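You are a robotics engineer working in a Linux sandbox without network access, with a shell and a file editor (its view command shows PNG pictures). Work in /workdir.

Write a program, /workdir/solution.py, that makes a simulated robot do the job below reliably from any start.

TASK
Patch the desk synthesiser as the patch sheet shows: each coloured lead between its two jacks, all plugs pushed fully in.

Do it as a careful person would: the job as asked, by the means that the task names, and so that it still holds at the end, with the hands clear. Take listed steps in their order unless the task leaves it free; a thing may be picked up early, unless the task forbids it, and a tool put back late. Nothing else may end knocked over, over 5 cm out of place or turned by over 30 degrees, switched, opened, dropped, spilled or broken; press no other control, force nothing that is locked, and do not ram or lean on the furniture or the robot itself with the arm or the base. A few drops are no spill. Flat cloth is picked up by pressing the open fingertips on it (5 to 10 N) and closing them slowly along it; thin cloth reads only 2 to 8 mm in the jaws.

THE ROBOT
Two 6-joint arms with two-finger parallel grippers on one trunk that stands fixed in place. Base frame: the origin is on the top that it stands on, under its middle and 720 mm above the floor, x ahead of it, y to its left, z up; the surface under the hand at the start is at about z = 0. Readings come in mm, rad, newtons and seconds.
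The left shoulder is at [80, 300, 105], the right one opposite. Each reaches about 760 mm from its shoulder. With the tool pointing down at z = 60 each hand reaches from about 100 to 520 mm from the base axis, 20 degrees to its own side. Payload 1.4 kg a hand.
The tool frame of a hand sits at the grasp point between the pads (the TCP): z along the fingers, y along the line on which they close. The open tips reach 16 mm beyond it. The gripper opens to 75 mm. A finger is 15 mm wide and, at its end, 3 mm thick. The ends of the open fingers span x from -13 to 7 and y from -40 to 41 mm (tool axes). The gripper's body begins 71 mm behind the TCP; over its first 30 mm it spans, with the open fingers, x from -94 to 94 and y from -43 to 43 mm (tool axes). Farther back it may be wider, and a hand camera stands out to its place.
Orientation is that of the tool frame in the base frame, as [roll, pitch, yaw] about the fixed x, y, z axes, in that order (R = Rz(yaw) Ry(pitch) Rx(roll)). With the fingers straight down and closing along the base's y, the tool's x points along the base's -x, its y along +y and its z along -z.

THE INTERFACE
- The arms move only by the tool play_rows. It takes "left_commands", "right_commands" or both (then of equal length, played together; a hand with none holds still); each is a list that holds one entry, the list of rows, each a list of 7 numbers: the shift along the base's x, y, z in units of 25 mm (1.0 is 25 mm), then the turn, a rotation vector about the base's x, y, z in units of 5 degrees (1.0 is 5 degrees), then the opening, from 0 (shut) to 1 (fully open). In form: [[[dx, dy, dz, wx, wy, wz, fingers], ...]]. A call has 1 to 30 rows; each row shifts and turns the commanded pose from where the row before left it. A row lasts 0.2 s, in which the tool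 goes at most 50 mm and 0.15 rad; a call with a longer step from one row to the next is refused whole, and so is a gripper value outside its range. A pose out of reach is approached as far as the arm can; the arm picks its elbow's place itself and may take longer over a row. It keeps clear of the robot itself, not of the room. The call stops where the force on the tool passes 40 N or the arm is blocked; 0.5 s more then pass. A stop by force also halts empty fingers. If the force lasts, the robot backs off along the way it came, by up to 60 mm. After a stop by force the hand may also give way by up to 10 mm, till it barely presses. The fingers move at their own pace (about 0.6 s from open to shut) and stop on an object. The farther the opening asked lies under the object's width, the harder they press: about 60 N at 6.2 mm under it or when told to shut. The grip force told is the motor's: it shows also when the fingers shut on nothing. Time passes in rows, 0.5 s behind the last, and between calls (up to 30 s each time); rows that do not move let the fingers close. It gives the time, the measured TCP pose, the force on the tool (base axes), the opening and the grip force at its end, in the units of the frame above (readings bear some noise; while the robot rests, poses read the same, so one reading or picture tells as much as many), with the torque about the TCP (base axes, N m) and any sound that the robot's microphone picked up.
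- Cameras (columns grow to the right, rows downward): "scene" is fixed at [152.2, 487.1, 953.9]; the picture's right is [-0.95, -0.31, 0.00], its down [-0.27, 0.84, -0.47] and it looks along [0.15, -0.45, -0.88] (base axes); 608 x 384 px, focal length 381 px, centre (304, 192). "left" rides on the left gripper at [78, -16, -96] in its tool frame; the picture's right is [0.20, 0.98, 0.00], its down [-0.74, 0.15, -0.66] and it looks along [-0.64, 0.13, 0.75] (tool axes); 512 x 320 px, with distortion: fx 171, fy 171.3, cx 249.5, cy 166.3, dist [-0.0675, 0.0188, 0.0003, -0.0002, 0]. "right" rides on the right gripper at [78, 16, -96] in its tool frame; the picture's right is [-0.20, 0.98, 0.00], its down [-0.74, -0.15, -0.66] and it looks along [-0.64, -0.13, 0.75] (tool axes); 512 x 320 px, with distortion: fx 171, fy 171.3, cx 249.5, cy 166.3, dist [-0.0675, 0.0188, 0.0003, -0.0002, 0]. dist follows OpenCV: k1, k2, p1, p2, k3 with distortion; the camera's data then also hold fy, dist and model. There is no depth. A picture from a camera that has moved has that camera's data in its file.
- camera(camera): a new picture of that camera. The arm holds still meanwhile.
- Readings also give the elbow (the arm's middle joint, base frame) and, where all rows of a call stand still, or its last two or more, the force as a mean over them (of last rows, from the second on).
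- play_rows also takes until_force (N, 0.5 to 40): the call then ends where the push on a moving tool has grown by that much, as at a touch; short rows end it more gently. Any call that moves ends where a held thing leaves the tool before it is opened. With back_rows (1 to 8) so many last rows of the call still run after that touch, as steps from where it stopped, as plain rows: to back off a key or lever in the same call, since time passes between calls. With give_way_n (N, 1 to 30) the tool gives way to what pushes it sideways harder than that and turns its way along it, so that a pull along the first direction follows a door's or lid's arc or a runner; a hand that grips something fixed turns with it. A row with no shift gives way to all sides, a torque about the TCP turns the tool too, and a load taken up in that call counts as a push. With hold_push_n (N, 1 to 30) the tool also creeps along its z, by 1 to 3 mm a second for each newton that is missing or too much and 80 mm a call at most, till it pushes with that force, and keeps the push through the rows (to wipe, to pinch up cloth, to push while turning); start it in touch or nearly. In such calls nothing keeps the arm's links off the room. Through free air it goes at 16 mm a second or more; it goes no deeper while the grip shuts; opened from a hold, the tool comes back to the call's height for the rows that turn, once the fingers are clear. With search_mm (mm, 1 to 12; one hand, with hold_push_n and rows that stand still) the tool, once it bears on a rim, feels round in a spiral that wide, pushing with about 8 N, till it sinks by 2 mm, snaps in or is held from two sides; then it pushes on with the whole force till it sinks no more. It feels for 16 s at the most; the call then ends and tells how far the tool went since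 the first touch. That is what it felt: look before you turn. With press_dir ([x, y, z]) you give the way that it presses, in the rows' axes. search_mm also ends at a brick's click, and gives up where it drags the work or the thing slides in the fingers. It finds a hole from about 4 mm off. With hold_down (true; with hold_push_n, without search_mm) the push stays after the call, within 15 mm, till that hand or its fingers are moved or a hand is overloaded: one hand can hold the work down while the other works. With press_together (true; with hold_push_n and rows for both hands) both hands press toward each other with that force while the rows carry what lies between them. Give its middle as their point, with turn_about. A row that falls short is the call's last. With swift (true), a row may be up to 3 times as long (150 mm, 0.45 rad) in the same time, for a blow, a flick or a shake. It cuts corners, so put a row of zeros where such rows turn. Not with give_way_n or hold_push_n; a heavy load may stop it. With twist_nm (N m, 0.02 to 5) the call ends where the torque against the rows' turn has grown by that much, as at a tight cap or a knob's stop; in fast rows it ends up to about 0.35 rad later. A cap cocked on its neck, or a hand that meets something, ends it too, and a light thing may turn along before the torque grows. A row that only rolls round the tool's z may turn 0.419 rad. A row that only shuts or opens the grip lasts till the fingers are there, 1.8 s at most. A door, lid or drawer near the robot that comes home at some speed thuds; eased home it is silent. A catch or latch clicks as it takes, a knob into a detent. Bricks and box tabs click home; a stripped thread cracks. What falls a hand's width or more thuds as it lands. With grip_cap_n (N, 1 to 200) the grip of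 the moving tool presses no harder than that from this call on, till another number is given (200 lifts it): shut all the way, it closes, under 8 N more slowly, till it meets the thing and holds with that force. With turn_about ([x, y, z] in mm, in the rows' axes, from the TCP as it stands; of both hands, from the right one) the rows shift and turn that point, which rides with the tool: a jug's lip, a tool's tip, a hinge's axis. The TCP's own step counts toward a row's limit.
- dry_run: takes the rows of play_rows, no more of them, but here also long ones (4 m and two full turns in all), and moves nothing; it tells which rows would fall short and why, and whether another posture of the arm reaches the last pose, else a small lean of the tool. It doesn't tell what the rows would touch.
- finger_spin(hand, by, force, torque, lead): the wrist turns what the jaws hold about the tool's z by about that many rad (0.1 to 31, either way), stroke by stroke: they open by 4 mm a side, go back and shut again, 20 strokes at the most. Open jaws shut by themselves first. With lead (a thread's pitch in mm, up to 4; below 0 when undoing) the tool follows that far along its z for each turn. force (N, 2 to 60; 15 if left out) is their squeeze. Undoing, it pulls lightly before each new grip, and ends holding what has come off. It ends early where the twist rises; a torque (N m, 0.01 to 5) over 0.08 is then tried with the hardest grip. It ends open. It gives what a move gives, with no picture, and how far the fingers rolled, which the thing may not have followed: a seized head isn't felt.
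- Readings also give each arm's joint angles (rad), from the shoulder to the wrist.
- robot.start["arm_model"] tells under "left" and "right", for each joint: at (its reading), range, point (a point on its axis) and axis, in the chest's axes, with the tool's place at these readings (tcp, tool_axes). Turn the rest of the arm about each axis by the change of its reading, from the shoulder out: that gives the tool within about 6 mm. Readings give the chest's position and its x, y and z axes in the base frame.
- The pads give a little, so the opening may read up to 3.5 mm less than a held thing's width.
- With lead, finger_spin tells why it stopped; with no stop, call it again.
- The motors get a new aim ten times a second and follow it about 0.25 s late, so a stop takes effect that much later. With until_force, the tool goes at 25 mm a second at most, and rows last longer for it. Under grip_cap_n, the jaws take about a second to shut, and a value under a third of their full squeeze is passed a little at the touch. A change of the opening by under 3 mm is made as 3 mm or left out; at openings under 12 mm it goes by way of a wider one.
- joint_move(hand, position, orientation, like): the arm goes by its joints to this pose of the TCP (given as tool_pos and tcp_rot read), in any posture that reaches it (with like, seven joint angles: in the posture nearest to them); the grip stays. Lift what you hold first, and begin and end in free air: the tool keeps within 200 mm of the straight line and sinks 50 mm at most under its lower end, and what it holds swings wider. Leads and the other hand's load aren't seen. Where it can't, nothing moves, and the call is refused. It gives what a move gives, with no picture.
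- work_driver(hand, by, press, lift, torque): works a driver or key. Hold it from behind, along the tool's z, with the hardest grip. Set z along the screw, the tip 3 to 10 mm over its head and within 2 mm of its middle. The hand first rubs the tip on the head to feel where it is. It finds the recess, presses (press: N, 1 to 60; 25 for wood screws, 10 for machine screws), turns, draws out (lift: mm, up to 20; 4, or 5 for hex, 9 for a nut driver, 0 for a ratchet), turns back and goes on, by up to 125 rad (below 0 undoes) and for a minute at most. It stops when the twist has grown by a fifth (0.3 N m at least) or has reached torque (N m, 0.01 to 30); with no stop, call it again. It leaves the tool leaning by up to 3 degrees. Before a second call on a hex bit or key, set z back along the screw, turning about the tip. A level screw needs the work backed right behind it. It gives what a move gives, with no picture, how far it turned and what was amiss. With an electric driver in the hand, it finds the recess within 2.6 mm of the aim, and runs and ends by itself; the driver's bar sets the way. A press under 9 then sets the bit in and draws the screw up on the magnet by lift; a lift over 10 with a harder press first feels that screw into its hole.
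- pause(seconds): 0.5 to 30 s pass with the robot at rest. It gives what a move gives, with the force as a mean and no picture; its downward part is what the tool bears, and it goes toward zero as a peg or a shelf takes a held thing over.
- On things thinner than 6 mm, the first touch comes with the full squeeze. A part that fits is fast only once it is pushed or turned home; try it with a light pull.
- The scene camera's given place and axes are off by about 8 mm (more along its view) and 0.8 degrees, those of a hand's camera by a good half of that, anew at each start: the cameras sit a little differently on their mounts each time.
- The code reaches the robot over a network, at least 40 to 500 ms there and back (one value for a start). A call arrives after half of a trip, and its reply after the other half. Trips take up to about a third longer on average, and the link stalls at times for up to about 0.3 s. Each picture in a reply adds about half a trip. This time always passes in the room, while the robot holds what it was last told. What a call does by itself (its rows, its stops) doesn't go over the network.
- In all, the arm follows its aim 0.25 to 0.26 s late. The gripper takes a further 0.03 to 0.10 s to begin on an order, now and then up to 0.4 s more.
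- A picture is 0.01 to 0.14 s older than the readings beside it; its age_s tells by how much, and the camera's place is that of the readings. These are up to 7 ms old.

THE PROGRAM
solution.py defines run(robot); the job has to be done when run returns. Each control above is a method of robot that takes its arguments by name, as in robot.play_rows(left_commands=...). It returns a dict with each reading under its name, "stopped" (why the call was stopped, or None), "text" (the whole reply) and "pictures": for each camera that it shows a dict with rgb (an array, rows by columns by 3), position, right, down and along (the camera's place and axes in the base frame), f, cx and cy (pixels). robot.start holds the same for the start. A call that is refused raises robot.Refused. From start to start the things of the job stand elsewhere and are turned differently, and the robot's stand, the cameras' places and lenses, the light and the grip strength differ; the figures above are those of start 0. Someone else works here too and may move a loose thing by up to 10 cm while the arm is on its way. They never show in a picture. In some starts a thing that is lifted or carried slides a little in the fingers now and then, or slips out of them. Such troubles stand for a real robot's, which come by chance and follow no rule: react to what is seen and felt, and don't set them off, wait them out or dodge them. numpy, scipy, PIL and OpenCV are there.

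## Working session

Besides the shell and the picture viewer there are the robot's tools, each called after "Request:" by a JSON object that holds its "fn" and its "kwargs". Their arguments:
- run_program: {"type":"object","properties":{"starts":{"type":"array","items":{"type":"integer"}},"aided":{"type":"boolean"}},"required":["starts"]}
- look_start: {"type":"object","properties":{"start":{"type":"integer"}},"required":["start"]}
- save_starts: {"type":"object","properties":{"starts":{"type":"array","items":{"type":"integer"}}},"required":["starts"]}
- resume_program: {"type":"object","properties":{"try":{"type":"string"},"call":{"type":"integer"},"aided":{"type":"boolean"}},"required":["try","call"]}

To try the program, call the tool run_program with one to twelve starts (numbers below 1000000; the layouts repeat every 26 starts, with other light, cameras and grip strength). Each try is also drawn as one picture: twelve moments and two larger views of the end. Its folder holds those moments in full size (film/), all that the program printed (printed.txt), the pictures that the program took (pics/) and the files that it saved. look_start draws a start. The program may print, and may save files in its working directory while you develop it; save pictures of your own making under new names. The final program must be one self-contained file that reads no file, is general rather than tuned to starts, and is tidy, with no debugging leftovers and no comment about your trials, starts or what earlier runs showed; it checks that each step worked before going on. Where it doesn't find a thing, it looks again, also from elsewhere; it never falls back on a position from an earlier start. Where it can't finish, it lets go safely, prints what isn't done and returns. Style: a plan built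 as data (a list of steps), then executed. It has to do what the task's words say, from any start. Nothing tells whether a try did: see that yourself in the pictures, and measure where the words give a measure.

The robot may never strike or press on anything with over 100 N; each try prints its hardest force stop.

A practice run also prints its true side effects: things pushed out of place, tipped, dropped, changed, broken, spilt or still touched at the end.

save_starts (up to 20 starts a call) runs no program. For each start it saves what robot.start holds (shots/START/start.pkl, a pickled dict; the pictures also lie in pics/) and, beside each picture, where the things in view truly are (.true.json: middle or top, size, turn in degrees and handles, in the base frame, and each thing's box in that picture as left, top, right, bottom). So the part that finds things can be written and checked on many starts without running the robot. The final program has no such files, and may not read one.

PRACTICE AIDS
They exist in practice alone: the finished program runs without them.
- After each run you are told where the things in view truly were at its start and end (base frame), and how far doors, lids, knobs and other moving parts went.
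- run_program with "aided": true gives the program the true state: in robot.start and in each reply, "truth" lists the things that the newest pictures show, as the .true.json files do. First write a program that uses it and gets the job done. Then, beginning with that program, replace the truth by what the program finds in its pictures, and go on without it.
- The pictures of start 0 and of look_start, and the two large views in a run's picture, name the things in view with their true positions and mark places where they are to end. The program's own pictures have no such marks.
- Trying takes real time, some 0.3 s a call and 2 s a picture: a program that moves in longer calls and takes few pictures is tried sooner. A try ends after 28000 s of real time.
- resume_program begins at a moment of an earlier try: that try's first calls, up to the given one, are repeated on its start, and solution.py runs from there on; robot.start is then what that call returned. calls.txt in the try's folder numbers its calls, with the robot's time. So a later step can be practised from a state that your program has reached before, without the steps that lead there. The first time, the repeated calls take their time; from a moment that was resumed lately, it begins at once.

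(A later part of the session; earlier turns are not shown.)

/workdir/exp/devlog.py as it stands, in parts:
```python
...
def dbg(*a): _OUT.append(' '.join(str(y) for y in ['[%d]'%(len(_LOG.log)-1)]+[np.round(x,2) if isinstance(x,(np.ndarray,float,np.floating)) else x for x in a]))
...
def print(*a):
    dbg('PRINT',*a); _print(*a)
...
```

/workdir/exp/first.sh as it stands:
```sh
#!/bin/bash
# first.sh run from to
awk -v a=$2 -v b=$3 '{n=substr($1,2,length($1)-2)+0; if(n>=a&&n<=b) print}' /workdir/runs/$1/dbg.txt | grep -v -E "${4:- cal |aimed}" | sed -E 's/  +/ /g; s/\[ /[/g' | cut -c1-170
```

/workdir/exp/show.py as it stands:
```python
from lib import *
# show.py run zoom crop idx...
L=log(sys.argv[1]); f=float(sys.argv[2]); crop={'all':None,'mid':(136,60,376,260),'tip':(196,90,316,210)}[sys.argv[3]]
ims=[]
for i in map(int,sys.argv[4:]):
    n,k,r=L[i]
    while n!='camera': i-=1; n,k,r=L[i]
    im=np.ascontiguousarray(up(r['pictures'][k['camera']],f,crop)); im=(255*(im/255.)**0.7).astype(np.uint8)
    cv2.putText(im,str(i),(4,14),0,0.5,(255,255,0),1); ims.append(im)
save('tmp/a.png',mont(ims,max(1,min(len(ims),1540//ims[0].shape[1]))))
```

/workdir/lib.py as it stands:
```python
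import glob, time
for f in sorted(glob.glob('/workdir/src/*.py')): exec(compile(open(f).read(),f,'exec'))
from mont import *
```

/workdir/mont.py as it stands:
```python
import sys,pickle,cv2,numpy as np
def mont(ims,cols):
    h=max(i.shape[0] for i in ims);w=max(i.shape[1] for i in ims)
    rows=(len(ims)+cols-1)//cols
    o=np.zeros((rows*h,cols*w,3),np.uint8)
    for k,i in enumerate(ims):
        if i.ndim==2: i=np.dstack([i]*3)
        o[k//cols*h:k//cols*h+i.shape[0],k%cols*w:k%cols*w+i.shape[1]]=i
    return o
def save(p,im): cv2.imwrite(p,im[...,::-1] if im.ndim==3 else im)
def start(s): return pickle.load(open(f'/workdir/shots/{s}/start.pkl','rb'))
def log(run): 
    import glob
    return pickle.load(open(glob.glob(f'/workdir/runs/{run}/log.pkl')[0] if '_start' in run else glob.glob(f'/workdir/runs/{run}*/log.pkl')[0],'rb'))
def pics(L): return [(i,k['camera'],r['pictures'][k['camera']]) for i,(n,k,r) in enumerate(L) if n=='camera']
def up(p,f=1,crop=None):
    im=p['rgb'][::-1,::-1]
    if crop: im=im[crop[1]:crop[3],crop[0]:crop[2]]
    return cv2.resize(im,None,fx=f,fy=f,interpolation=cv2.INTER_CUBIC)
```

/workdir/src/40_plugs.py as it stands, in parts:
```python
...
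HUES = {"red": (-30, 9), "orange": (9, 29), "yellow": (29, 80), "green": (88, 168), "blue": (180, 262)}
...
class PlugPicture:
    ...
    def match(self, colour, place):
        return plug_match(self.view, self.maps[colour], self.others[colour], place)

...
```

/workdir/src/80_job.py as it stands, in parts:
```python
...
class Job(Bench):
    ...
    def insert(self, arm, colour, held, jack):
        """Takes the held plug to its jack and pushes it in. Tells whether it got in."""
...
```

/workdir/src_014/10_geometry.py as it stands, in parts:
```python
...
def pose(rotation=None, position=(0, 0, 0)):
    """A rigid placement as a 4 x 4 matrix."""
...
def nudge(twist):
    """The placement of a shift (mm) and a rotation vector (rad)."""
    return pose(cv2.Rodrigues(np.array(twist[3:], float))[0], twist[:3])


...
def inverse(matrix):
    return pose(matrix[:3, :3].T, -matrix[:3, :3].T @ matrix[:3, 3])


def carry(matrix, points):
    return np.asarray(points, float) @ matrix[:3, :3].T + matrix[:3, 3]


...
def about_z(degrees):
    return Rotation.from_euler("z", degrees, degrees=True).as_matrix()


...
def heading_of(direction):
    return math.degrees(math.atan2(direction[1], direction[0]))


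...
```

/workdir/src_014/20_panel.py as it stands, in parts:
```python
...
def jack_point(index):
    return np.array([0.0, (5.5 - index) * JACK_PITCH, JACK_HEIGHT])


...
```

```bash
cd /workdir && cat > exp/tr.py <<'E'
import sys; sys.path.insert(0,'/workdir')
from lib import *
L=log(sys.argv[1]); cols=sys.argv[2].split(',')
for i in range(int(sys.argv[3]),int(sys.argv[4])+1):
    n,k,r=L[i]
    side=k.get('camera') or list(k)[0].split('_')[0]
    print(i,n[:3],r.get(side+'_wrist_force'),r.get('heard') or '',*[(t['name'][0],*t['centre'],t['yaw'],t.get('tilt')) for t in r.get('truth') or [] if ('plug' in t['name'] or 'synth' in t['name']) and t['name'].split()[0] in cols])
E
python3 exp/tr.py 017_start12 orange,desk 314 319;  python3 exp/tr.py 017_start12 orange,desk 334 341; python3 exp/tr.py 017_start12 orange,desk 353 362; python3 exp/tr.py 017_start21 green,desk 152 160;  python3 exp/show.py 017_start12 3 mid 354 358 | head -1; cp tmp/a.png tmp/b.png; python3 exp/show.py 017_start21 3 mid 153 156;  python3 - <<'P'
import cv2,numpy as np
cv2.imwrite('/workdir/tmp/a.png',np.vstack([cv2.imread('/workdir/tmp/b.png'),cv2.imread('/workdir/tmp/a.png')]))
P
```

```text
314 pla [-0.6, -1.5, -2.2]  ('o', 191.0, -87.0, 6.0, -25.0, 89) ('o', 320.0, -129.0, 34.0, -89.0, 91) ('d', 422.0, 48.0, 36.0, -89.0, 0)
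315 cam None  ('o', 191.0, -87.0, 6.0, -25.0, 89) ('o', 320.0, -129.0, 34.0, -89.0, 91) ('d', 422.0, 48.0, 36.0, -89.0, 0)
316 pla [-0.4, -0.3, -0.3]  ('o', 191.0, -87.0, 6.0, -25.0, 89) ('o', 322.0, -129.0, 30.0, -89.0, 90) ('d', 422.0, 48.0, 36.0, -89.0, 0)
317 pla [-0.1, 1.1, 0.2]  ('o', 191.0, -86.0, 6.0, -25.0, 89) ('o', 323.0, -128.0, 30.0, -90.0, 91) ('d', 422.0, 48.0, 36.0, -89.0, 0)
318 pla [-19.1, -0.1, 1.2]  ('o', 191.0, -87.0, 6.0, -26.0, 89) ('o', 334.0, -131.0, 34.0, -88.0, 90) ('d', 423.0, 48.0, 36.0, -89.0, 0)
319 cam None  ('o', 191.0, -87.0, 6.0, -26.0, 89) ('o', 334.0, -131.0, 34.0, -88.0, 90) ('d', 423.0, 48.0, 36.0, -89.0, 0)
334 cam None  ('o', 190.0, -82.0, 6.0, -19.0, 90) ('o', 327.0, -130.0, 34.0, -88.0, 90) ('d', 426.0, 47.0, 36.0, -88.0, 0)
335 pla [-0.5, -0.3, -0.8]  ('o', 190.0, -82.0, 6.0, -19.0, 90) ('o', 329.0, -133.0, 27.0, -88.0, 89) ('d', 426.0, 47.0, 36.0, -88.0, 0)
336 pla [-0.1, 0.4, -0.3]  ('o', 190.0, -82.0, 6.0, -19.0, 90) ('o', 333.0, -131.0, 31.0, -88.0, 90) ('d', 426.0, 47.0, 36.0, -88.0, 0)
337 pla [-16.0, -0.3, -1.9] snap ('o', 190.0, -82.0, 6.0, -20.0, 90) ('o', 353.0, -131.0, 30.0, -88.0, 89) ('d', 426.0, 47.0, 36.0, -88.0, 0)
338 pla [-0.3, -0.2, -1.4]  ('o', 190.0, -82.0, 6.0, -20.0, 90) ('o', 353.0, -131.0, 30.0, -88.0, 89) ('d', 426.0, 47.0, 36.0, -88.0, 0)
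339 pla [0.9, -0.8, -1.5]  ('o', 190.0, -82.0, 6.0, -20.0, 90) ('o', 353.0, -131.0, 30.0, -88.0, 90) ('d', 426.0, 47.0, 36.0, -88.0, 0)
340 pla [-0.2, -0.6, -0.2]  ('o', 190.0, -82.0, 6.0, -20.0, 90) ('o', 353.0, -131.0, 30.0, -88.0, 90) ('d', 426.0, 47.0, 36.0, -88.0, 0)
341 cam None  ('o', 190.0, -82.0, 6.0, -20.0, 90) ('o', 353.0, -131.0, 30.0, -88.0, 90) ('d', 426.0, 47.0, 36.0, -88.0, 0)
353 pla [-0.2, 0.6, 1.2]  ('o', 324.0, -67.0, 37.0, -88.0, 89) ('o', 353.0, -131.0, 30.0, -88.0, 90) ('d', 426.0, 47.0, 36.0, -88.0, 0)
354 cam None  ('o', 324.0, -67.0, 37.0, -88.0, 89) ('o', 353.0, -131.0, 30.0, -88.0, 90) ('d', 426.0, 47.0, 36.0, -88.0, 0)
355 pla [-3.5, -3.4, -0.3]  ('o', 330.0, -70.0, 28.0, -88.0, 88) ('o', 353.0, -131.0, 30.0, -88.0, 90) ('d', 426.0, 47.0, 36.0, -88.0, 0)
356 pla [-1.2, -0.6, -0.6]  ('o', 332.0, -68.0, 30.0, -88.0, 88) ('o', 353.0, -131.0, 30.0, -88.0, 90) ('d', 426.0, 47.0, 36.0, -88.0, 0)
357 pla [-18.9, -0.2, -1.9]  ('o', 348.0, -67.0, 31.0, -88.0, 88) ('o', 353.0, -131.0, 30.0, -88.0, 90) ('d', 426.0, 47.0, 36.0, -88.0, 0)
358 cam None  ('o', 348.0, -67.0, 31.0, -88.0, 88) ('o', 353.0, -131.0, 30.0, -88.0, 90) ('d', 426.0, 47.0, 36.0, -88.0, 0)
359 pla [-17.3, -0.8, -0.5]  ('o', 348.0, -67.0, 31.0, -88.0, 87) ('o', 353.0, -131.0, 30.0, -88.0, 90) ('d', 426.0, 47.0, 36.0, -88.0, 0)
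360 pla [-15.4, -1.8, -5.4]  ('o', 365.0, -70.0, 30.0, -88.0, 90) ('o', 373.0, -135.0, 30.0, -85.0, 90) ('d', 437.0, 48.0, 36.0, -85.0, 0)
361 pla [1.6, -0.4, -2.3]  ('o', 389.0, -74.0, 30.0, -84.0, 90) ('o', 401.0, -138.0, 30.0, -81.0, 90) ('d', 451.0, 48.0, 36.0, -81.0, 0)
362 pla [-1.0, -0.8, 0.2]  ('o', 388.0, -75.0, 30.0, -82.0, 91) ('o', 401.0, -138.0, 30.0, -81.0, 90) ('d', 451.0, 48.0, 36.0, -81.0, 0)
152 pla [0.1, 0.3, 0.2]  ('g', 380.0, -374.0, 6.0, 74.0, 90) ('g', 287.0, -204.0, 32.0, -89.0, 92) ('d', 387.0, -57.0, 36.0, -88.0, 0)
153 cam None  ('g', 380.0, -374.0, 6.0, 74.0, 90) ('g', 287.0, -204.0, 32.0, -89.0, 92) ('d', 387.0, -57.0, 36.0, -88.0, 0)
154 pla [0.6, 0.6, 0.2]  ('g', 380.0, -374.0, 6.0, 74.0, 90) ('g', 290.0, -205.0, 31.0, -89.0, 92) ('d', 387.0, -57.0, 36.0, -88.0, 0)
155 pla [-18.1, -1.2, 0.0]  ('g', 380.0, -373.0, 6.0, 74.0, 90) ('g', 308.0, -204.0, 29.0, -89.0, 92) ('d', 387.0, -57.0, 36.0, -88.0, 0)
156 cam None  ('g', 380.0, -373.0, 6.0, 74.0, 90) ('g', 308.0, -204.0, 29.0, -89.0, 92) ('d', 387.0, -57.0, 36.0, -88.0, 0)
157 pla [-17.8, -1.3, -1.4]  ('g', 380.0, -373.0, 6.0, 74.0, 90) ('g', 311.0, -204.0, 29.0, -88.0, 92) ('d', 387.0, -57.0, 36.0, -88.0, 0)
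158 pla [1.5, 0.5, -3.0] snap ('g', 380.0, -373.0, 6.0, 74.0, 90) ('g', 328.0, -207.0, 29.0, -89.0, 93) ('d', 396.0, -58.0, 36.0, -85.0, 0)
159 pla [-1.1, -1.6, 1.0]  ('g', 380.0, -375.0, 6.0, 74.0, 90) ('g', 328.0, -208.0, 30.0, -86.0, 91) ('d', 396.0, -58.0, 36.0, -85.0, 0)
160 pla [-0.3, -0.3, -0.4]  ('g', 380.0, -375.0, 6.0, 74.0, 90) ('g', 328.0, -208.0, 30.0, -86.0, 91) ('d', 396.0, -58.0, 36.0, -85.0, 0)
```

View /workdir/tmp/a.png

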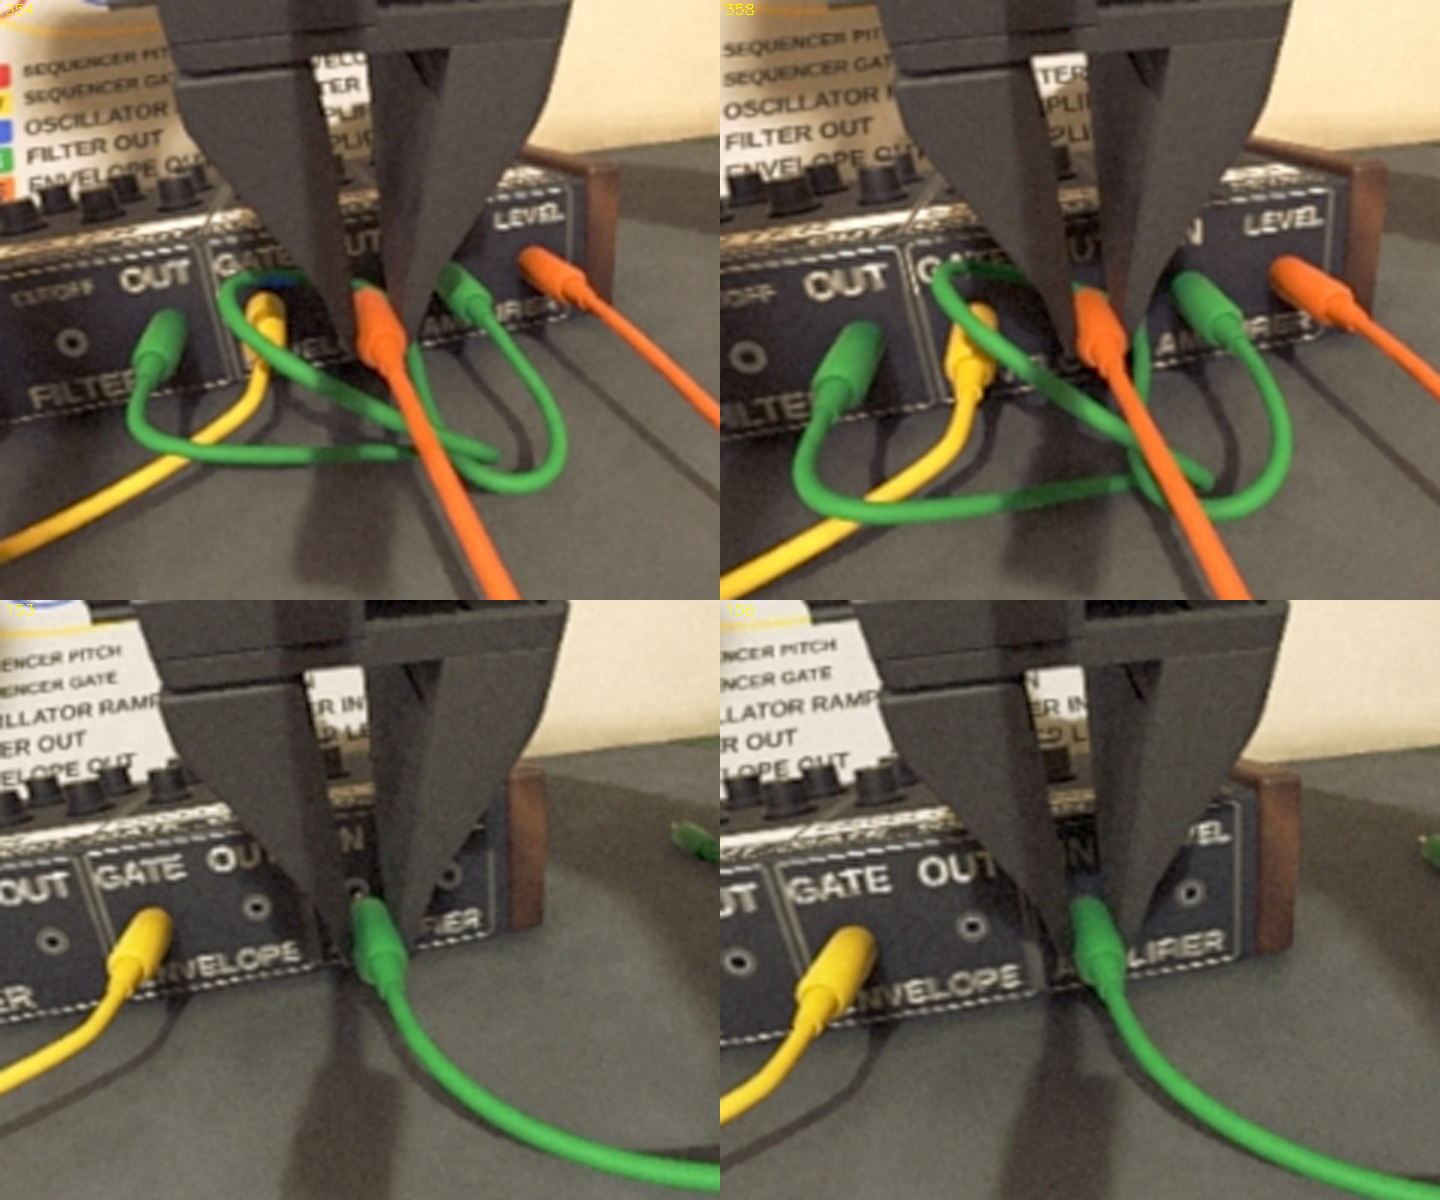

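```bash
cd /workdir && cat > exp/stats.py <<'E'
import sys,re,glob; sys.path.insert(0,'/workdir')
from lib import *
for d in sorted(glob.glob(f'/workdir/runs/{sys.argv[1]}*')):
    run=d.split('/')[-1]; L=log(run); out=[]; syn=None
    lim=int(sys.argv[2]) if len(sys.argv)>2 else 10**6
    def synth(i):
        s=[t for t in L[i][2].get('truth') or [] if 'synth' in t['name']]
        return np.array([*s[0]['centre'][:2],s[0]['yaw']*3.5]) if s else None
    for line in open(d+'/dbg.txt'):
        m=re.match(r'\[(\d+)\] (\w+)(.*)',line)
        if not m: continue
        i,w,rest=int(m[1]),m[2],m[3]
        if i>lim: break
        nums=[float(x) for x in re.findall(r'-?\d+\.?\d*',rest)]
        if w=='take': out.append('\n  %d %s%s%s:'%(i,rest.split()[0][0],rest.split()[-1],'L' if 'left' in rest else 'R'))
        if w=='hold': out.append('h(%.1f,%.1f,%.2f)'%tuple(nums[:3]))
        if w=='press' and nums[1]>0:
            a,b=synth(i-1),synth(i); mv=0 if a is None or b is None else np.linalg.norm(a-b)
            out.append('%s%.0fN'%('SNAP' if 'snap' in rest else 'p',-nums[5])+('(slid%.0f)'%mv if mv>1.5 else ''))
        if w=='stuck': out.append('[%.1f,%.1f,%.1f]'%tuple(nums[:3]))
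        if w=='lay': out.append('LAY(%d)'%nums[2])
        if w=='hoist': out.append('HOIST')
        if w=='gripped': out.append('GRIP')
        if w=='seating' and not(-2<nums[1]<2.5 and nums[3]>.78): out.append('s%d(%.1f,%.2f)'%(nums[0],nums[1],nums[3]))
        if w=='PRINT' and 'calls' not in rest: out.append('!'+rest.split(': ',1)[-1][:46].strip()+'!')
    text=' '.join(out).split('\n')
    plain=[t for t in text if re.fullmatch(r'\s*\d+ \w+: h\([^)]*\) (p\d+N \[[^\]]*\] )?SNAP\d+N\s*',t)]
    print(run,'plain',len(plain),'of which first poke',sum('[' not in t for t in plain)); print('\n'.join(t[:330] for t in text if t not in plain and t.strip()))
E
python3 exp/stats.py 017 330 | grep -v -E "start(7|24) " | cut -c1-260 | head -90
```

```text
017_start1 plain 4 of which first poke 4
  85 o11R: h(-0.1,-0.4,0.89) !the right arm was stopped: stopped in row 22 (! 
  103 o11R: h(-1.1,-0.1,0.78) !the right arm was stopped: stopped in row 23 (! 
  126 o11R: !the right arm was stopped: stopped in row 1 (r! 
  138 o9R: !the right arm was stopped: stopped in row 5 (r! 
  147 o9R: !the right arm was stopped: stopped in row 9 (r! 
  152 o9R: !the right arm fell short of [ 339. -283.   66.! !the right arm fell short of [ 341. -279.  105.! 
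  165 b3L: !the left arm fell short of [341. -11.  42.]! !the left arm fell short of [345. -11. 105.]! 
  190 b5L: !the left arm fell short of [334. -75.  40.]! !the left arm fell short of [340. -76. 105.]! 
  232 g10R: 
  255 g7R: h(3.3,0.5,0.82) p22N [2.5,2.4,1.8] p19N [6.7,0.6,-1.8] p17N !the right arm was stopped: stopped in row 6 (r! 
  314 g7R:
017_start10 plain 3 of which first poke 3
  50 b3L: h(0.0,0.2,0.75) !the left arm was stopped: stopped in row 23 (l! 
  71 b3L: !the left arm fell short of [311. 200.  40.]! !the left arm fell short of [321. 200. 105.]! 
  90 b5L: !the left arm was stopped: stopped in row 8 (le! 
  95 b5L: !the left arm was stopped: stopped in row 7 (le! 
  101 b5L: !the left arm was stopped: stopped in row 1 (le! 
  110 r0L: h(0.7,-0.0,0.84) !the left arm was stopped: stopped in row 23 (l! 
  135 r0L: h(-0.7,0.1,0.60) !the left arm was stopped: stopped in row 24 (l! 
  156 r0L: !the left arm fell short of [229. 357. 140.]! 
  166 r2L: !the left arm was stopped: stopped in row 8 (le! 
  171 r2L: 
  178 r2L: !the left arm was stopped: stopped in row 1 (le! 
  186 r2L: 
  188 r2L: h(-0.3,0.5,0.81) !the left arm was stopped: stopped in row 22 (l! 
  267 yNoneR: LAY(-68) 
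  283 y1L: h(0.6,0.1,0.81) !the left arm was stopped: stopped in row 23 (l! 
  330 y1L:
017_start12 plain 7 of which first poke 6
  50 b3L: h(-1.5,0.3,0.83) p21N [-5.2,-1.4,-4.3] p18N [1.4,-2.0,-0.2] p19N [1.4,-2.0,-2.1] SNAP17N 
  116 y8R: h(1.0,-0.1,0.90) p20N [2.2,2.9,-0.2] p20N [-0.6,3.9,3.6] p22N [-0.3,1.1,-2.9] p20N [-0.5,2.8,5.3] p20N [-0.6,1.2,3.0] LAY(120) 
  296 o11R: 
  300 o11R: 
  303 o11R: h(1.3,-0.3,0.87) p19N !the panel doesn't show! 
  323 o11R:
017_start18 plain 8 of which first poke 7
  174 o11R: h(-0.0,-0.4,0.91) SNAP16N(slid4) 
  235 y1R: h(0.8,-0.2,0.89) p17N [10.6,-0.1,-0.4] SNAP17N !The synthesiser is patched.!
017_start21 plain 4 of which first poke 3
  60 yNoneR: LAY(6) 
  140 g10R: h(1.2,-0.1,0.89) p18N [12.8,0.4,-2.0] p18N !the right arm was stopped: stopped in row 7 (r! 
  162 g10R: h(-0.3,-0.4,0.87) p27N [1.8,7.1,2.8] p28N [-0.4,7.8,2.6] !the right arm was stopped: stopped in row 21 (! 
  193 g10R: 
  198 g10R: 
  203 g10R: !the right arm fell short of [ 289. -211.   67.! !the right arm fell short of [ 297. -217.  105.! 
  223 g7R: !the fingers closed to 1.4 mm, not on the green! !the right arm fell short of [ 287. -204.  105.! 
  241 o11R: h(0.0,-0.3,0.90) !the right arm was stopped: stopped in row 22 (! 
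  260 o11R: h(0.0,0.0,0.77) p27N [1.1,-2.8,4.8] !the right arm was stopped: stopped in row 22 (! 
  285 o11R: !the right arm fell short of [ 302. -243.   72.! !the right arm fell short of [ 311. -232.  105.!
017_start22 plain 1 of which first poke 1
  91 b5R: 
  124 b5R: 
  157 b5R: 
  190 b5R: 
  223 b5R: 
  256 b5R: 
  289 b5R: 
  322 b5R: !the blue plug didn't go into FILTER IN!
017_start23 plain 7 of which first poke 7
  83 r0L: h(-1.2,0.4,0.86) SNAP15N(slid2) 
  163 b3L: h(1.5,-0.1,0.69) p20N [-2.5,-0.2,-5.6] p19N [0.5,-1.1,2.0] SNAP17N 
  221 y8R: 
  247 y1R: h(0.3,-0.3,0.83) SNAP17N !The synthesiser is patched.!
  139 r0L: HOIST h(-0.0,0.1,0.85) SNAP14N(slid5) 
  163 rNoneL: LAY(36) 
  179 rNoneL: LAY(27) 
  273 y1R: !the panel doesn't show! 
  291 y1R: !the fingers closed to 0.0 mm, not on the yello! !the right hand can't reach [309. 198. 105.]! !the right hand can't reach [309. 198. 105.]! !the right hand can't reach [309. 198. 105.]! !the right hand can't reach [309. 198. 105.]! !the right hand 
017_start5 plain 7 of which first poke 5
  106 bNoneL: LAY(30) 
  122 b5L: h(-0.2,1.3,0.82) p19N [9.6,0.0,0.2] p18N p22N p26N s5(6.4,0.85) GRIP p16N p21N SNAP24N 
  157 r0L: 
  159 r0L: 
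  228 o9R: h(0.0,0.6,0.84) p23N [-9.3,-1.4,-3.5] !the right arm was stopped: stopped in row 15 (! 
  262 o9R: !the fingers closed to 2.3 mm, not on the orang! 
  281 o9R: h(-3.2,-0.9,0.47) LAY(5) !the right arm was stopped: stopped in row 6 (r! 
  328 g7R:
017_start6 plain 6 of which first poke 5
  90 g10R: h(0.3,-0.2,0.71) p21N [-4.2,0.1,-4.3] p21N [-0.2,3.1,3.2] SNAP15N 
  148 b3L: HOIST h(4.0,-0.3,0.68) LAY(-117) 
  177 b3L: h(0.3,0.6,0.82) p20N [2.5,-0.4,1.0] p17N [9.6,-0.4,-0.3] SNAP15N 
  203 bNoneL: LAY(42) 
  219 bNoneL: LAY(43) 
  235 b5L: h(4.0,-0.2,0.72) LAY(-42) 
  330 o11R:
  40 y8R: h(1.1,0.2,0.87) p20N [-1.2,-0.6,-2.6] p17N [1.0,1.1,3.6] SNAP13N 
  72 y1R: h(0.8,-0.2,0.83) p6N [5.8,0.2,-1.1] p4N p6N p4N !the right arm fell short of [226. 246. 105.]! s1(0.0,-0.39) s1(0.0,-0.38) s1(0.0,-0.38) 
  103 y1R: !the fingers closed to 0.0 mm, not on the yello! !the right hand can't reach [220. 241. 105.]! !the right hand can't reach [220. 241. 105.]! !the right hand can't reach [220. 241. 105.]! !the right hand can't reach [220. 241. 105.]! !the right hand 
017_start9 plain 6 of which first poke 6
```

```bash
cd /workdir && exp/first.sh 017_start22 60 130 " cal |aimed|touch|press" | head -34; echo; exp/first.sh 017_start24 158 200 " cal |aimed|touch|press"; echo; exp/first.sh 017_start6 198 250 " cal |aimed|touch|press"
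```

```text
[62] seating 3 [-0.34 0.28] 0.91
[62] STEP blue lead into FILTER IN
[64] left sees b0.96/0.00(349,233,31)
[66] left sees
[68] left sees
[70] left sees b0.95/0.05(349,231,30)
[72] left sees b0.76/0.06(348,233,34)
[74] left sees b0.66/0.16(227,164,115)
[76] left sees b0.78/0.09(346,229,33) b0.69/0.31(224,166,123)
[79] right sees
[81] right sees
[83] right sees
[85] right sees
[87] right sees
[89] right sees
[91] right sees
[91] take blue [227.26 164.18] 115.91 right (False, 28.0, 0) 5
[93] right sees
[97] left sees b0.95/0.00(348,232,30)
[99] left sees b0.77/0.06(348,234,34)
[101] left sees b0.95/0.04(349,233,31)
[103] left sees b0.69/0.07(332,219,31)
[105] left sees
[107] left sees
[109] left sees b0.77/0.07(345,228,32) b0.70/0.29(225,166,122)
[112] right sees
[114] right sees
[116] right sees
[118] right sees
[120] right sees
[122] right sees
[124] right sees
[124] take blue [225.35 166.33] 122.68 right (False, 28.0, -12) 5
[126] right sees

[161] seating 0 [1.4 -0.71] 0.95
[161] STEP red lead into OSCILLATOR PITCH
[163] left sees r0.96/0.01(567,310,42)
[163] take red [567.47 310.98] 42.01 left (False, 14, -12) None
[165] left sees r0.96/0.01(567,311,42)
[168] down 0.96 0.04 [0.56 -1.12 1.43] [0.16 0.02 0.54] 1.46
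[172] lay [448.39 389.37] 36.89
[179] left sees r0.96/0.03(444,391,59)
[179] take red [444.31 391.14] 59.53 left (False, 14, 0) None
[181] left sees r0.96/0.03(443,391,58)
[184] down 0.93 0.01 [0.2 -0.21 0.32] [0.01 -0.05 0.53] 0.29
[188] lay [388.48 386.06] 27.34
[195] left sees r0.96/0.04(384,388,62)
[195] take red [384.42 388.33] 62.92 left (False, 28.0, -12) 2
[197] left sees r0.95/0.01(384,388,62)
[200] down 0.89 0.0 [-0.41 -0.51 0.76] [0.06 -0.12 0.04] 0.73

[201] seating 3 [0.69 0.43] 0.94
[201] STEP blue lead into FILTER IN
[203] left sees b0.84/0.00(380,331,32)
[203] take blue [380.2 331.27] 32.36 left (False, 2, -12) None
[205] left sees b0.95/0.00(378,329,32)
[208] down 0.94 0.05 [0.95 -1.27 -0.05] [0.3 -0.26 -0.79] -0.18
[212] lay [241.55 287.17] 42.45
[219] left sees b0.94/0.00(240,293,71)
[219] take blue [240.98 293.79] 71.45 left (False, 14, 0) None
[221] left sees b0.91/0.00(241,292,74)
[224] down 0.68 0.0 [3.3 0.38 -1.44] [-0.38 -0.06 -1.33] -1.45
[228] lay [265.2 349.94] 43.0
[235] left sees b0.95/0.00(270,346,63)
[235] take blue [270.56 346.1 ] 63.61 left (False, 28.0, 0) 5
[237] left sees b0.92/0.00(269,345,62)
[240] down 0.77 0.0 [8.52 -0.33 -0.72] [0.03 -0.25 0.49] -0.76
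[244] down 0.74 0.0 [0.83 -1.49 -0.66] [-0.03 0.05 -1.05] -0.78
[250] hold [3.98 -0.23] 0.72 10.6
```

```bash
cd /workdir && cat > exp/multi.py <<'E'
import sys; sys.path.insert(0,'/workdir')
from lib import *
# multi.py zoom crop run:i,i run:i
f=float(sys.argv[1]); crop={'all':None,'mid':(136,60,376,260),'tip':(196,90,316,210),'wide':(76,60,436,320)}[sys.argv[2]]
ims=[]
for a in sys.argv[3:]:
    run,idx=a.split(':'); L=log(run)
    for i in map(int,idx.split(',')):
        while L[i][0]!='camera': i-=1
        n,k,r=L[i]
        im=np.ascontiguousarray(up(r['pictures'][k['camera']],f,crop)); im=(255*(im/255.)**0.7).astype(np.uint8)
        cv2.putText(im,'%s:%d'%(run.split('start')[-1],i),(4,14),0,0.5,(255,255,0),1); ims.append(im)
save('tmp/a.png',mont(ims,max(1,min(len(ims),1540//ims[0].shape[1]))))
E
python3 exp/multi.py 1.4 wide 017_start22:91,94 017_start24:163,167,179,183 017_start6:203,219,243
```

```text
(no output)
```

View /workdir/tmp/a.png

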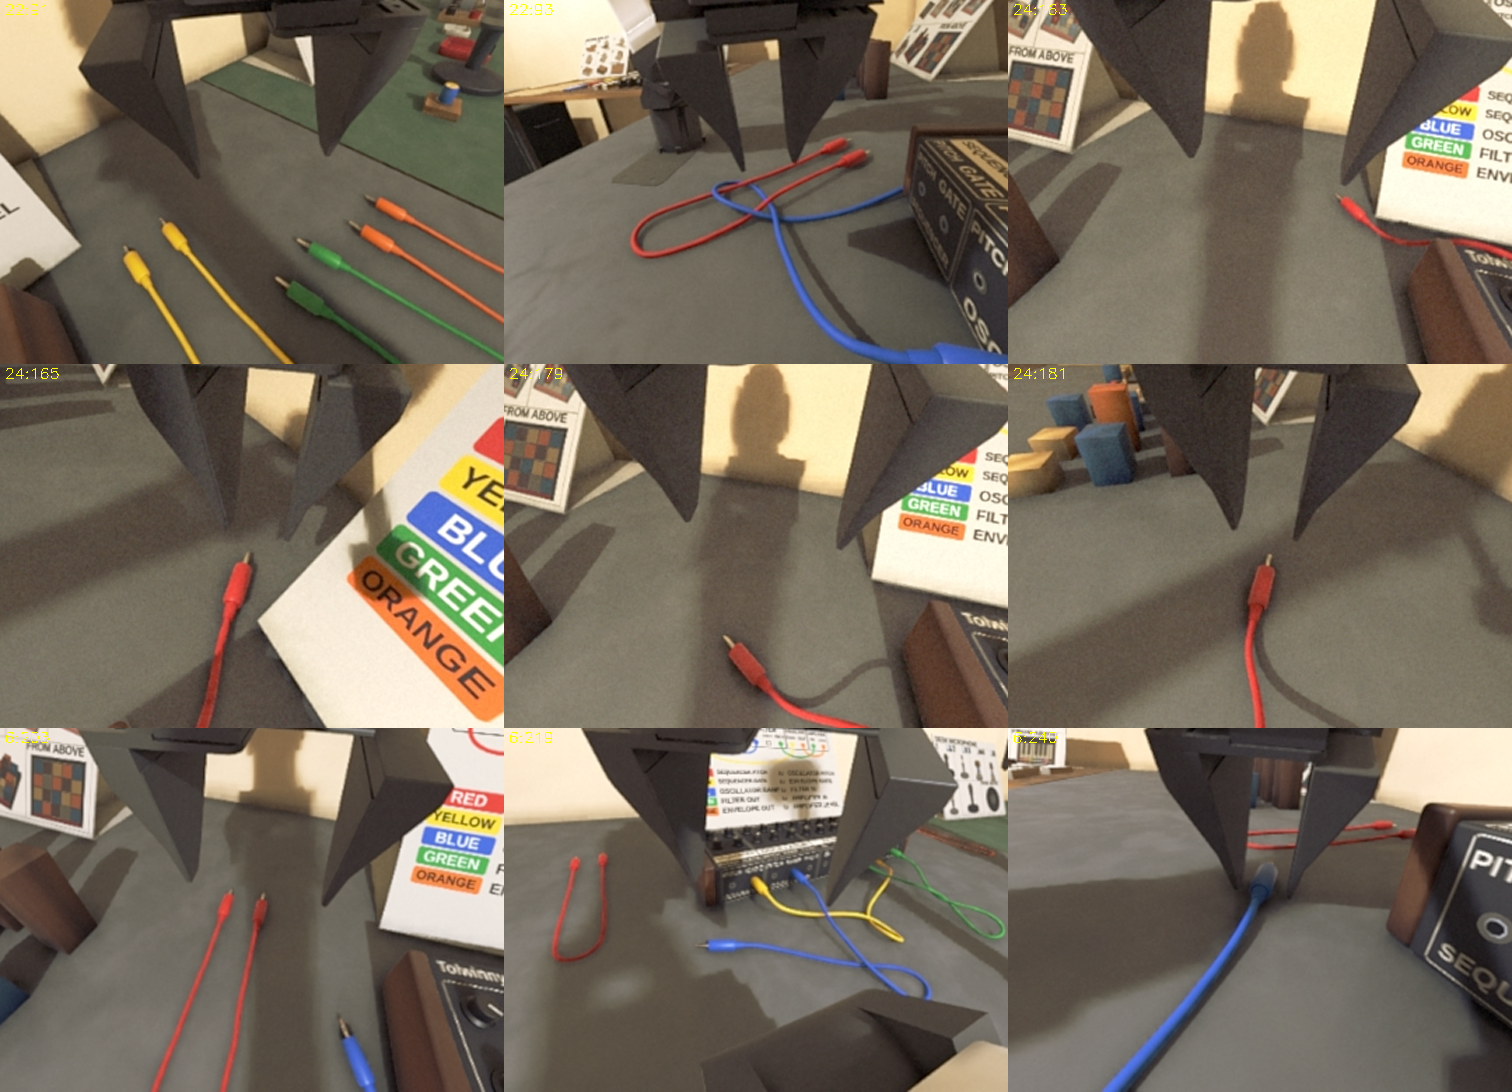

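```bash
cd /workdir && cat > exp/holds2.py <<'E'
import sys,glob; sys.path.insert(0,'/workdir')
from lib import *
np.set_printoptions(linewidth=200,suppress=True,precision=1)
def synth_at(L):
    out=[];last=None
    for n,k,r in L:
        s=[t for t in r.get('truth') or [] if t['name']=='desk synthesiser']
        if s: last=(*s[0]['centre'][:2],s[0]['yaw'])
        out.append(last)
    first=next((o for o in out if o),None)
    return [o or first for o in out]
def panels(L):
    S=synth_at(L); P={}
    for key in set(S):
        if key is None: continue
        T=pose(about_z((key[2]+180)%180-90),(*key[:2],0))@pose(None,(-66,0,0))
        pts={tuple(t['centre']) for (n,k,r),s in zip(L,S) if s==key and n=='camera' and 'panel' in dict(r.get('notes',[])) and 'hold' not in dict(r['notes']) for t in r.get('truth') or [] if t['name'].endswith('plug') and abs(t['centre'][2]-30)<.6}
        if len(pts)<2: continue
        q=carry(inverse(T),np.array(list(pts))); j=np.round(5.5-q[:,1]/32); res=q-np.array([jack_point(i)-(11.5,0,0) for i in j])
        good=(abs(res[:,0])<2.8)&(abs(res[:,1])<2.5)
        if good.sum()<2: continue
        q,res=q[good],res[good]
        A=np.r_[np.c_[np.ones(len(q)),q[:,1]],[[1,0]],[[0,60]]]; b,a=np.linalg.lstsq(A,np.r_[res[:,0],0,0],rcond=None)[0]
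        P[key]=T@nudge([b,res[:,1].mean(),0,0,0,-a])
    return [P.get(s) for s in S]
def samples(run,lim=450):
    L=log(run)[:lim]; P=panels(L); last={}
    for i,(n,k,r) in enumerate(L):
        notes=dict(r.get('notes',[]))
        for kk in ('plugs','down'):
            if kk in notes: last[kk]=i
        if 'hold' in notes and P[i] is not None and 'panel' in notes:
            h=notes['hold']; cam=notes['panel']['fit'][0]
            est=cam@inverse(h['mount'])@h['held']
            t=min((t for t in r['truth'] if t['name']==h['colour']+' plug'),key=lambda t:np.linalg.norm(carry(inverse(P[i]),t['centre'])-est[:3,3]))
            yield dict(run=run,i=i,side=k['camera'],colour=h['colour'],held=h['held'],mount=h['mount'],cam=cam,est=est,fit=cam@inverse(h['mount'])@h['fit'],true=carry(inverse(P[i]),t['centre']),tilt=t['tilt'],yaw=(t['yaw']-heading_of(P[i][:3,0]))%180-90,pic=r['pictures'][k['camera']],down=L[last['down']],hover=L[last['plugs']],tool=h['tool'])
if __name__=='__main__':
  D=[]
  for d in sorted(g for a in sys.argv[1:] for g in glob.glob(f'/workdir/runs/{a}*')): D+=list(samples(d.split('/')[-1]))
  pickle.dump(D,open('/workdir/tmp/holds.pkl','wb'))
  for c in HUES:
    for side in('left','right'):
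      S=[s for s in D if s['colour']==c and s['side']==side]
      if not S: continue
      for k in('est','fit'):
        e=np.array([s['true']-s[k][:3,3] for s in S]); print(c,side,k,len(S),'med',np.median(e,0),'mad',1.48*np.median(abs(e-np.median(e,0)),0))
  for s in D:
    e=s['true']-s['fit'][:3,3]
    if abs(e[0])>2.5 or np.hypot(*e[1:])>1.9 or abs(s['tilt']-90)>3.5: print(s['run'][4:],s['i'],s['side'][0],s['colour'],'est',s['true']-s['est'][:3,3],'fit',e,'tilt',s['tilt'],'yaw %.0f'%s['yaw'],'axis',np.degrees(s['est'][1:3,0]))
E
python3 exp/holds2.py 014 017
```

```text
red left est 20 med [ 1.  -0.1  1.2] mad [2.6 0.4 0.6]
red left fit 20 med [ 0.7 -0.1  1.3] mad [2.4 0.5 0.6]
red right est 1 med [1.9 0.3 0.9] mad [0. 0. 0.]
red right fit 1 med [-2.3  0.3  0.9] mad [0. 0. 0.]
orange right est 26 med [-0.8 -0.2  0.8] mad [2.1 0.3 0.7]
orange right fit 26 med [-1.4 -0.2  0.8] mad [2.1 0.3 0.7]
yellow left est 2 med [0.7 0.1 1.7] mad [0.  0.5 0.7]
yellow left fit 2 med [-0.2  0.1  1.7] mad [1.  0.5 0.6]
yellow right est 17 med [ 1.3 -0.1  0.6] mad [2.3 0.5 0.6]
yellow right fit 17 med [-0.7 -0.1  0.6] mad [2.2 0.5 0.6]
green right est 22 med [ 2.1 -0.3  0.6] mad [2.5 0.3 0.8]
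green right fit 22 med [-0.2 -0.3  0.6] mad [1.9 0.3 0.8]
blue left est 23 med [ 3.4 -0.2  0.7] mad [3.8 0.5 0.5]
blue left fit 23 med [ 0.4 -0.2  0.7] mad [2.1 0.5 0.5]
blue right est 1 med [-2.1 -0.7  1.7] mad [0. 0. 0.]
blue right fit 1 med [-2.4 -0.7  1.7] mad [0. 0. 0.]
start2 65 l blue est [ 5.5 -0.7  0.6] fit [ 3.3 -0.7  0.6] tilt 90 yaw -0 axis [-0.2 -0.1]
start2 143 l red est [ 1.7 -0.4  0.7] fit [ 2.6 -0.4  0.7] tilt 90 yaw 1 axis [ 0.  -0.1]
start2 242 r yellow est [-0.2 -1.1  2.4] fit [-0.7 -1.1  2.4] tilt 73 yaw 11 axis [ 0.2 -0.1]
start1 270 r green est [ 5.9 -0.2  1.1] fit [-1.8 -0.3  1.1] tilt 95 yaw -1 axis [0.2 0.2]
start10 65 l blue est [3.8 0.5 1.7] fit [3.8 0.5 1.7] tilt 90 yaw 0 axis [-0.1 -0.2]
start10 146 l red est [2.9 0.6 1.2] fit [4.5 0.6 1.3] tilt 92 yaw 0 axis [-0.3  2.3]
start10 200 l red est [ 1.9 -0.3  1.7] fit [ 2.6 -0.3  1.7] tilt 91 yaw 1 axis [1.  0.4]
start10 259 r yellow est [ 6.4 -0.2 -1.2] fit [ 3.5 -0.2 -1.2] tilt 89 yaw -1 axis [-0.4 -0. ]
start10 295 l yellow est [0.7 0.4 2.2] fit [-0.9  0.4  2.2] tilt 91 yaw 2 axis [0.1 0.8]
start12 61 l blue est [ 3.4 -0.2 -0.3] fit [ 7.1 -0.2 -0.3] tilt 90 yaw 0 axis [ 0.1 -0. ]
start12 106 l blue est [ 2.2 -0.2  1.6] fit [-3.9 -0.2  1.6] tilt 91 yaw 1 axis [ 0.4 -0.1]
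start12 219 r green est [ 1.9 -0.1  1.9] fit [-3.  -0.1  1.9] tilt 91 yaw 0 axis [0.1 0.2]
start12 290 l red est [4.6 0.4 0.9] fit [4.9 0.4 0.9] tilt 89 yaw 0 axis [ 0.2 -0.4]
start12 315 r orange est [ 0.3 -0.2  1.4] fit [-2.5 -0.2  1.3] tilt 91 yaw 0 axis [0.5 0.3]
start18 147 l red est [ 6.7 -0.1 -1.1] fit [ 4.5 -0.1 -1.1] tilt 90 yaw 1 axis [-0.4 -0.2]
start18 210 r orange est [-0.5 -0.2  0.9] fit [-3.5 -0.2  0.9] tilt 90 yaw 0 axis [ 0.4 -0.4]
start21 153 r green est [-1.1  0.1  1.6] fit [-3.7  0.1  1.7] tilt 92 yaw -1 axis [ 0.3 -0.4]
start23 137 r orange est [-3.8 -0.4  1.3] fit [-2.9 -0.4  1.3] tilt 91 yaw -1 axis [ 0.1 -0.2]
start23 156 r orange est [-3.1  0.2  1.7] fit [-3.3  0.2  1.7] tilt 92 yaw 0 axis [0.4 0.2]
start23 184 l blue est [7.9 0.3 0.4] fit [4.2 0.3 0.4] tilt 90 yaw 0 axis [0.  0.2]
start24 206 l red est [4.7 0.5 2.1] fit [-0.6  0.4  2. ] tilt 91 yaw 0 axis [0.5 0.5]
start5 51 r yellow est [-2.4 -0.5  1.4] fit [-3.6 -0.5  1.4] tilt 90 yaw 0 axis [ 0.2 -0.3]
start5 133 l blue est [-3.3 -0.   1.8] fit [-2.9 -0.   1.8] tilt 85 yaw 3 axis [-0.  -0.3]
start5 176 l red est [-1.5 -0.6  1.8] fit [ 0.5 -0.6  1.8] tilt 89 yaw 0 axis [-0.   0.3]
start5 215 r orange est [-2.2 -0.2  1.8] fit [-5.1 -0.2  1.8] tilt 91 yaw 0 axis [ 0.2 -0.2]
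start5 248 r orange est [10.2 -0.2 -5.1] fit [10.2 -0.2 -5.1] tilt 88 yaw 0 axis [ 0.2 -0.3]
start5 302 r orange est [-2.5  0.8 -3.7] fit [ 4.1  0.7 -3.3] tilt 63 yaw 0 axis [-0.9  2.7]
start5 339 r green est [ 1.6 -0.3  1.7] fit [-2.6 -0.3  1.7] tilt 90 yaw 0 axis [-0.1 -0.1]
start5 378 r orange est [-1.9 -0.2  1. ] fit [ 5.1 -0.2  0.9] tilt 88 yaw 1 axis [ 0.2 -0.8]
start6 188 l blue est [-2.5 -0.5  1.7] fit [-3.1 -0.5  1.7] tilt 91 yaw -0 axis [-0.1 -0.2]
start6 323 l red est [ 2.6 -0.2  1.7] fit [-2.8 -0.2  1.7] tilt 91 yaw -0 axis [ 0.  -0.2]
start9 53 r yellow est [-1.8 -0.3  1. ] fit [-2.6 -0.3  1. ] tilt 91 yaw 0 axis [0.  0.2]
start9 94 l blue est [ 2.2 -0.3  2.1] fit [-3.4 -0.2  2.1] tilt 90 yaw 0 axis [-0.1  0.1]
start9 148 r green est [ 5.6 -0.3 -0.4] fit [ 3.9 -0.3 -0.4] tilt 91 yaw 0 axis [0.4 0.2]
```

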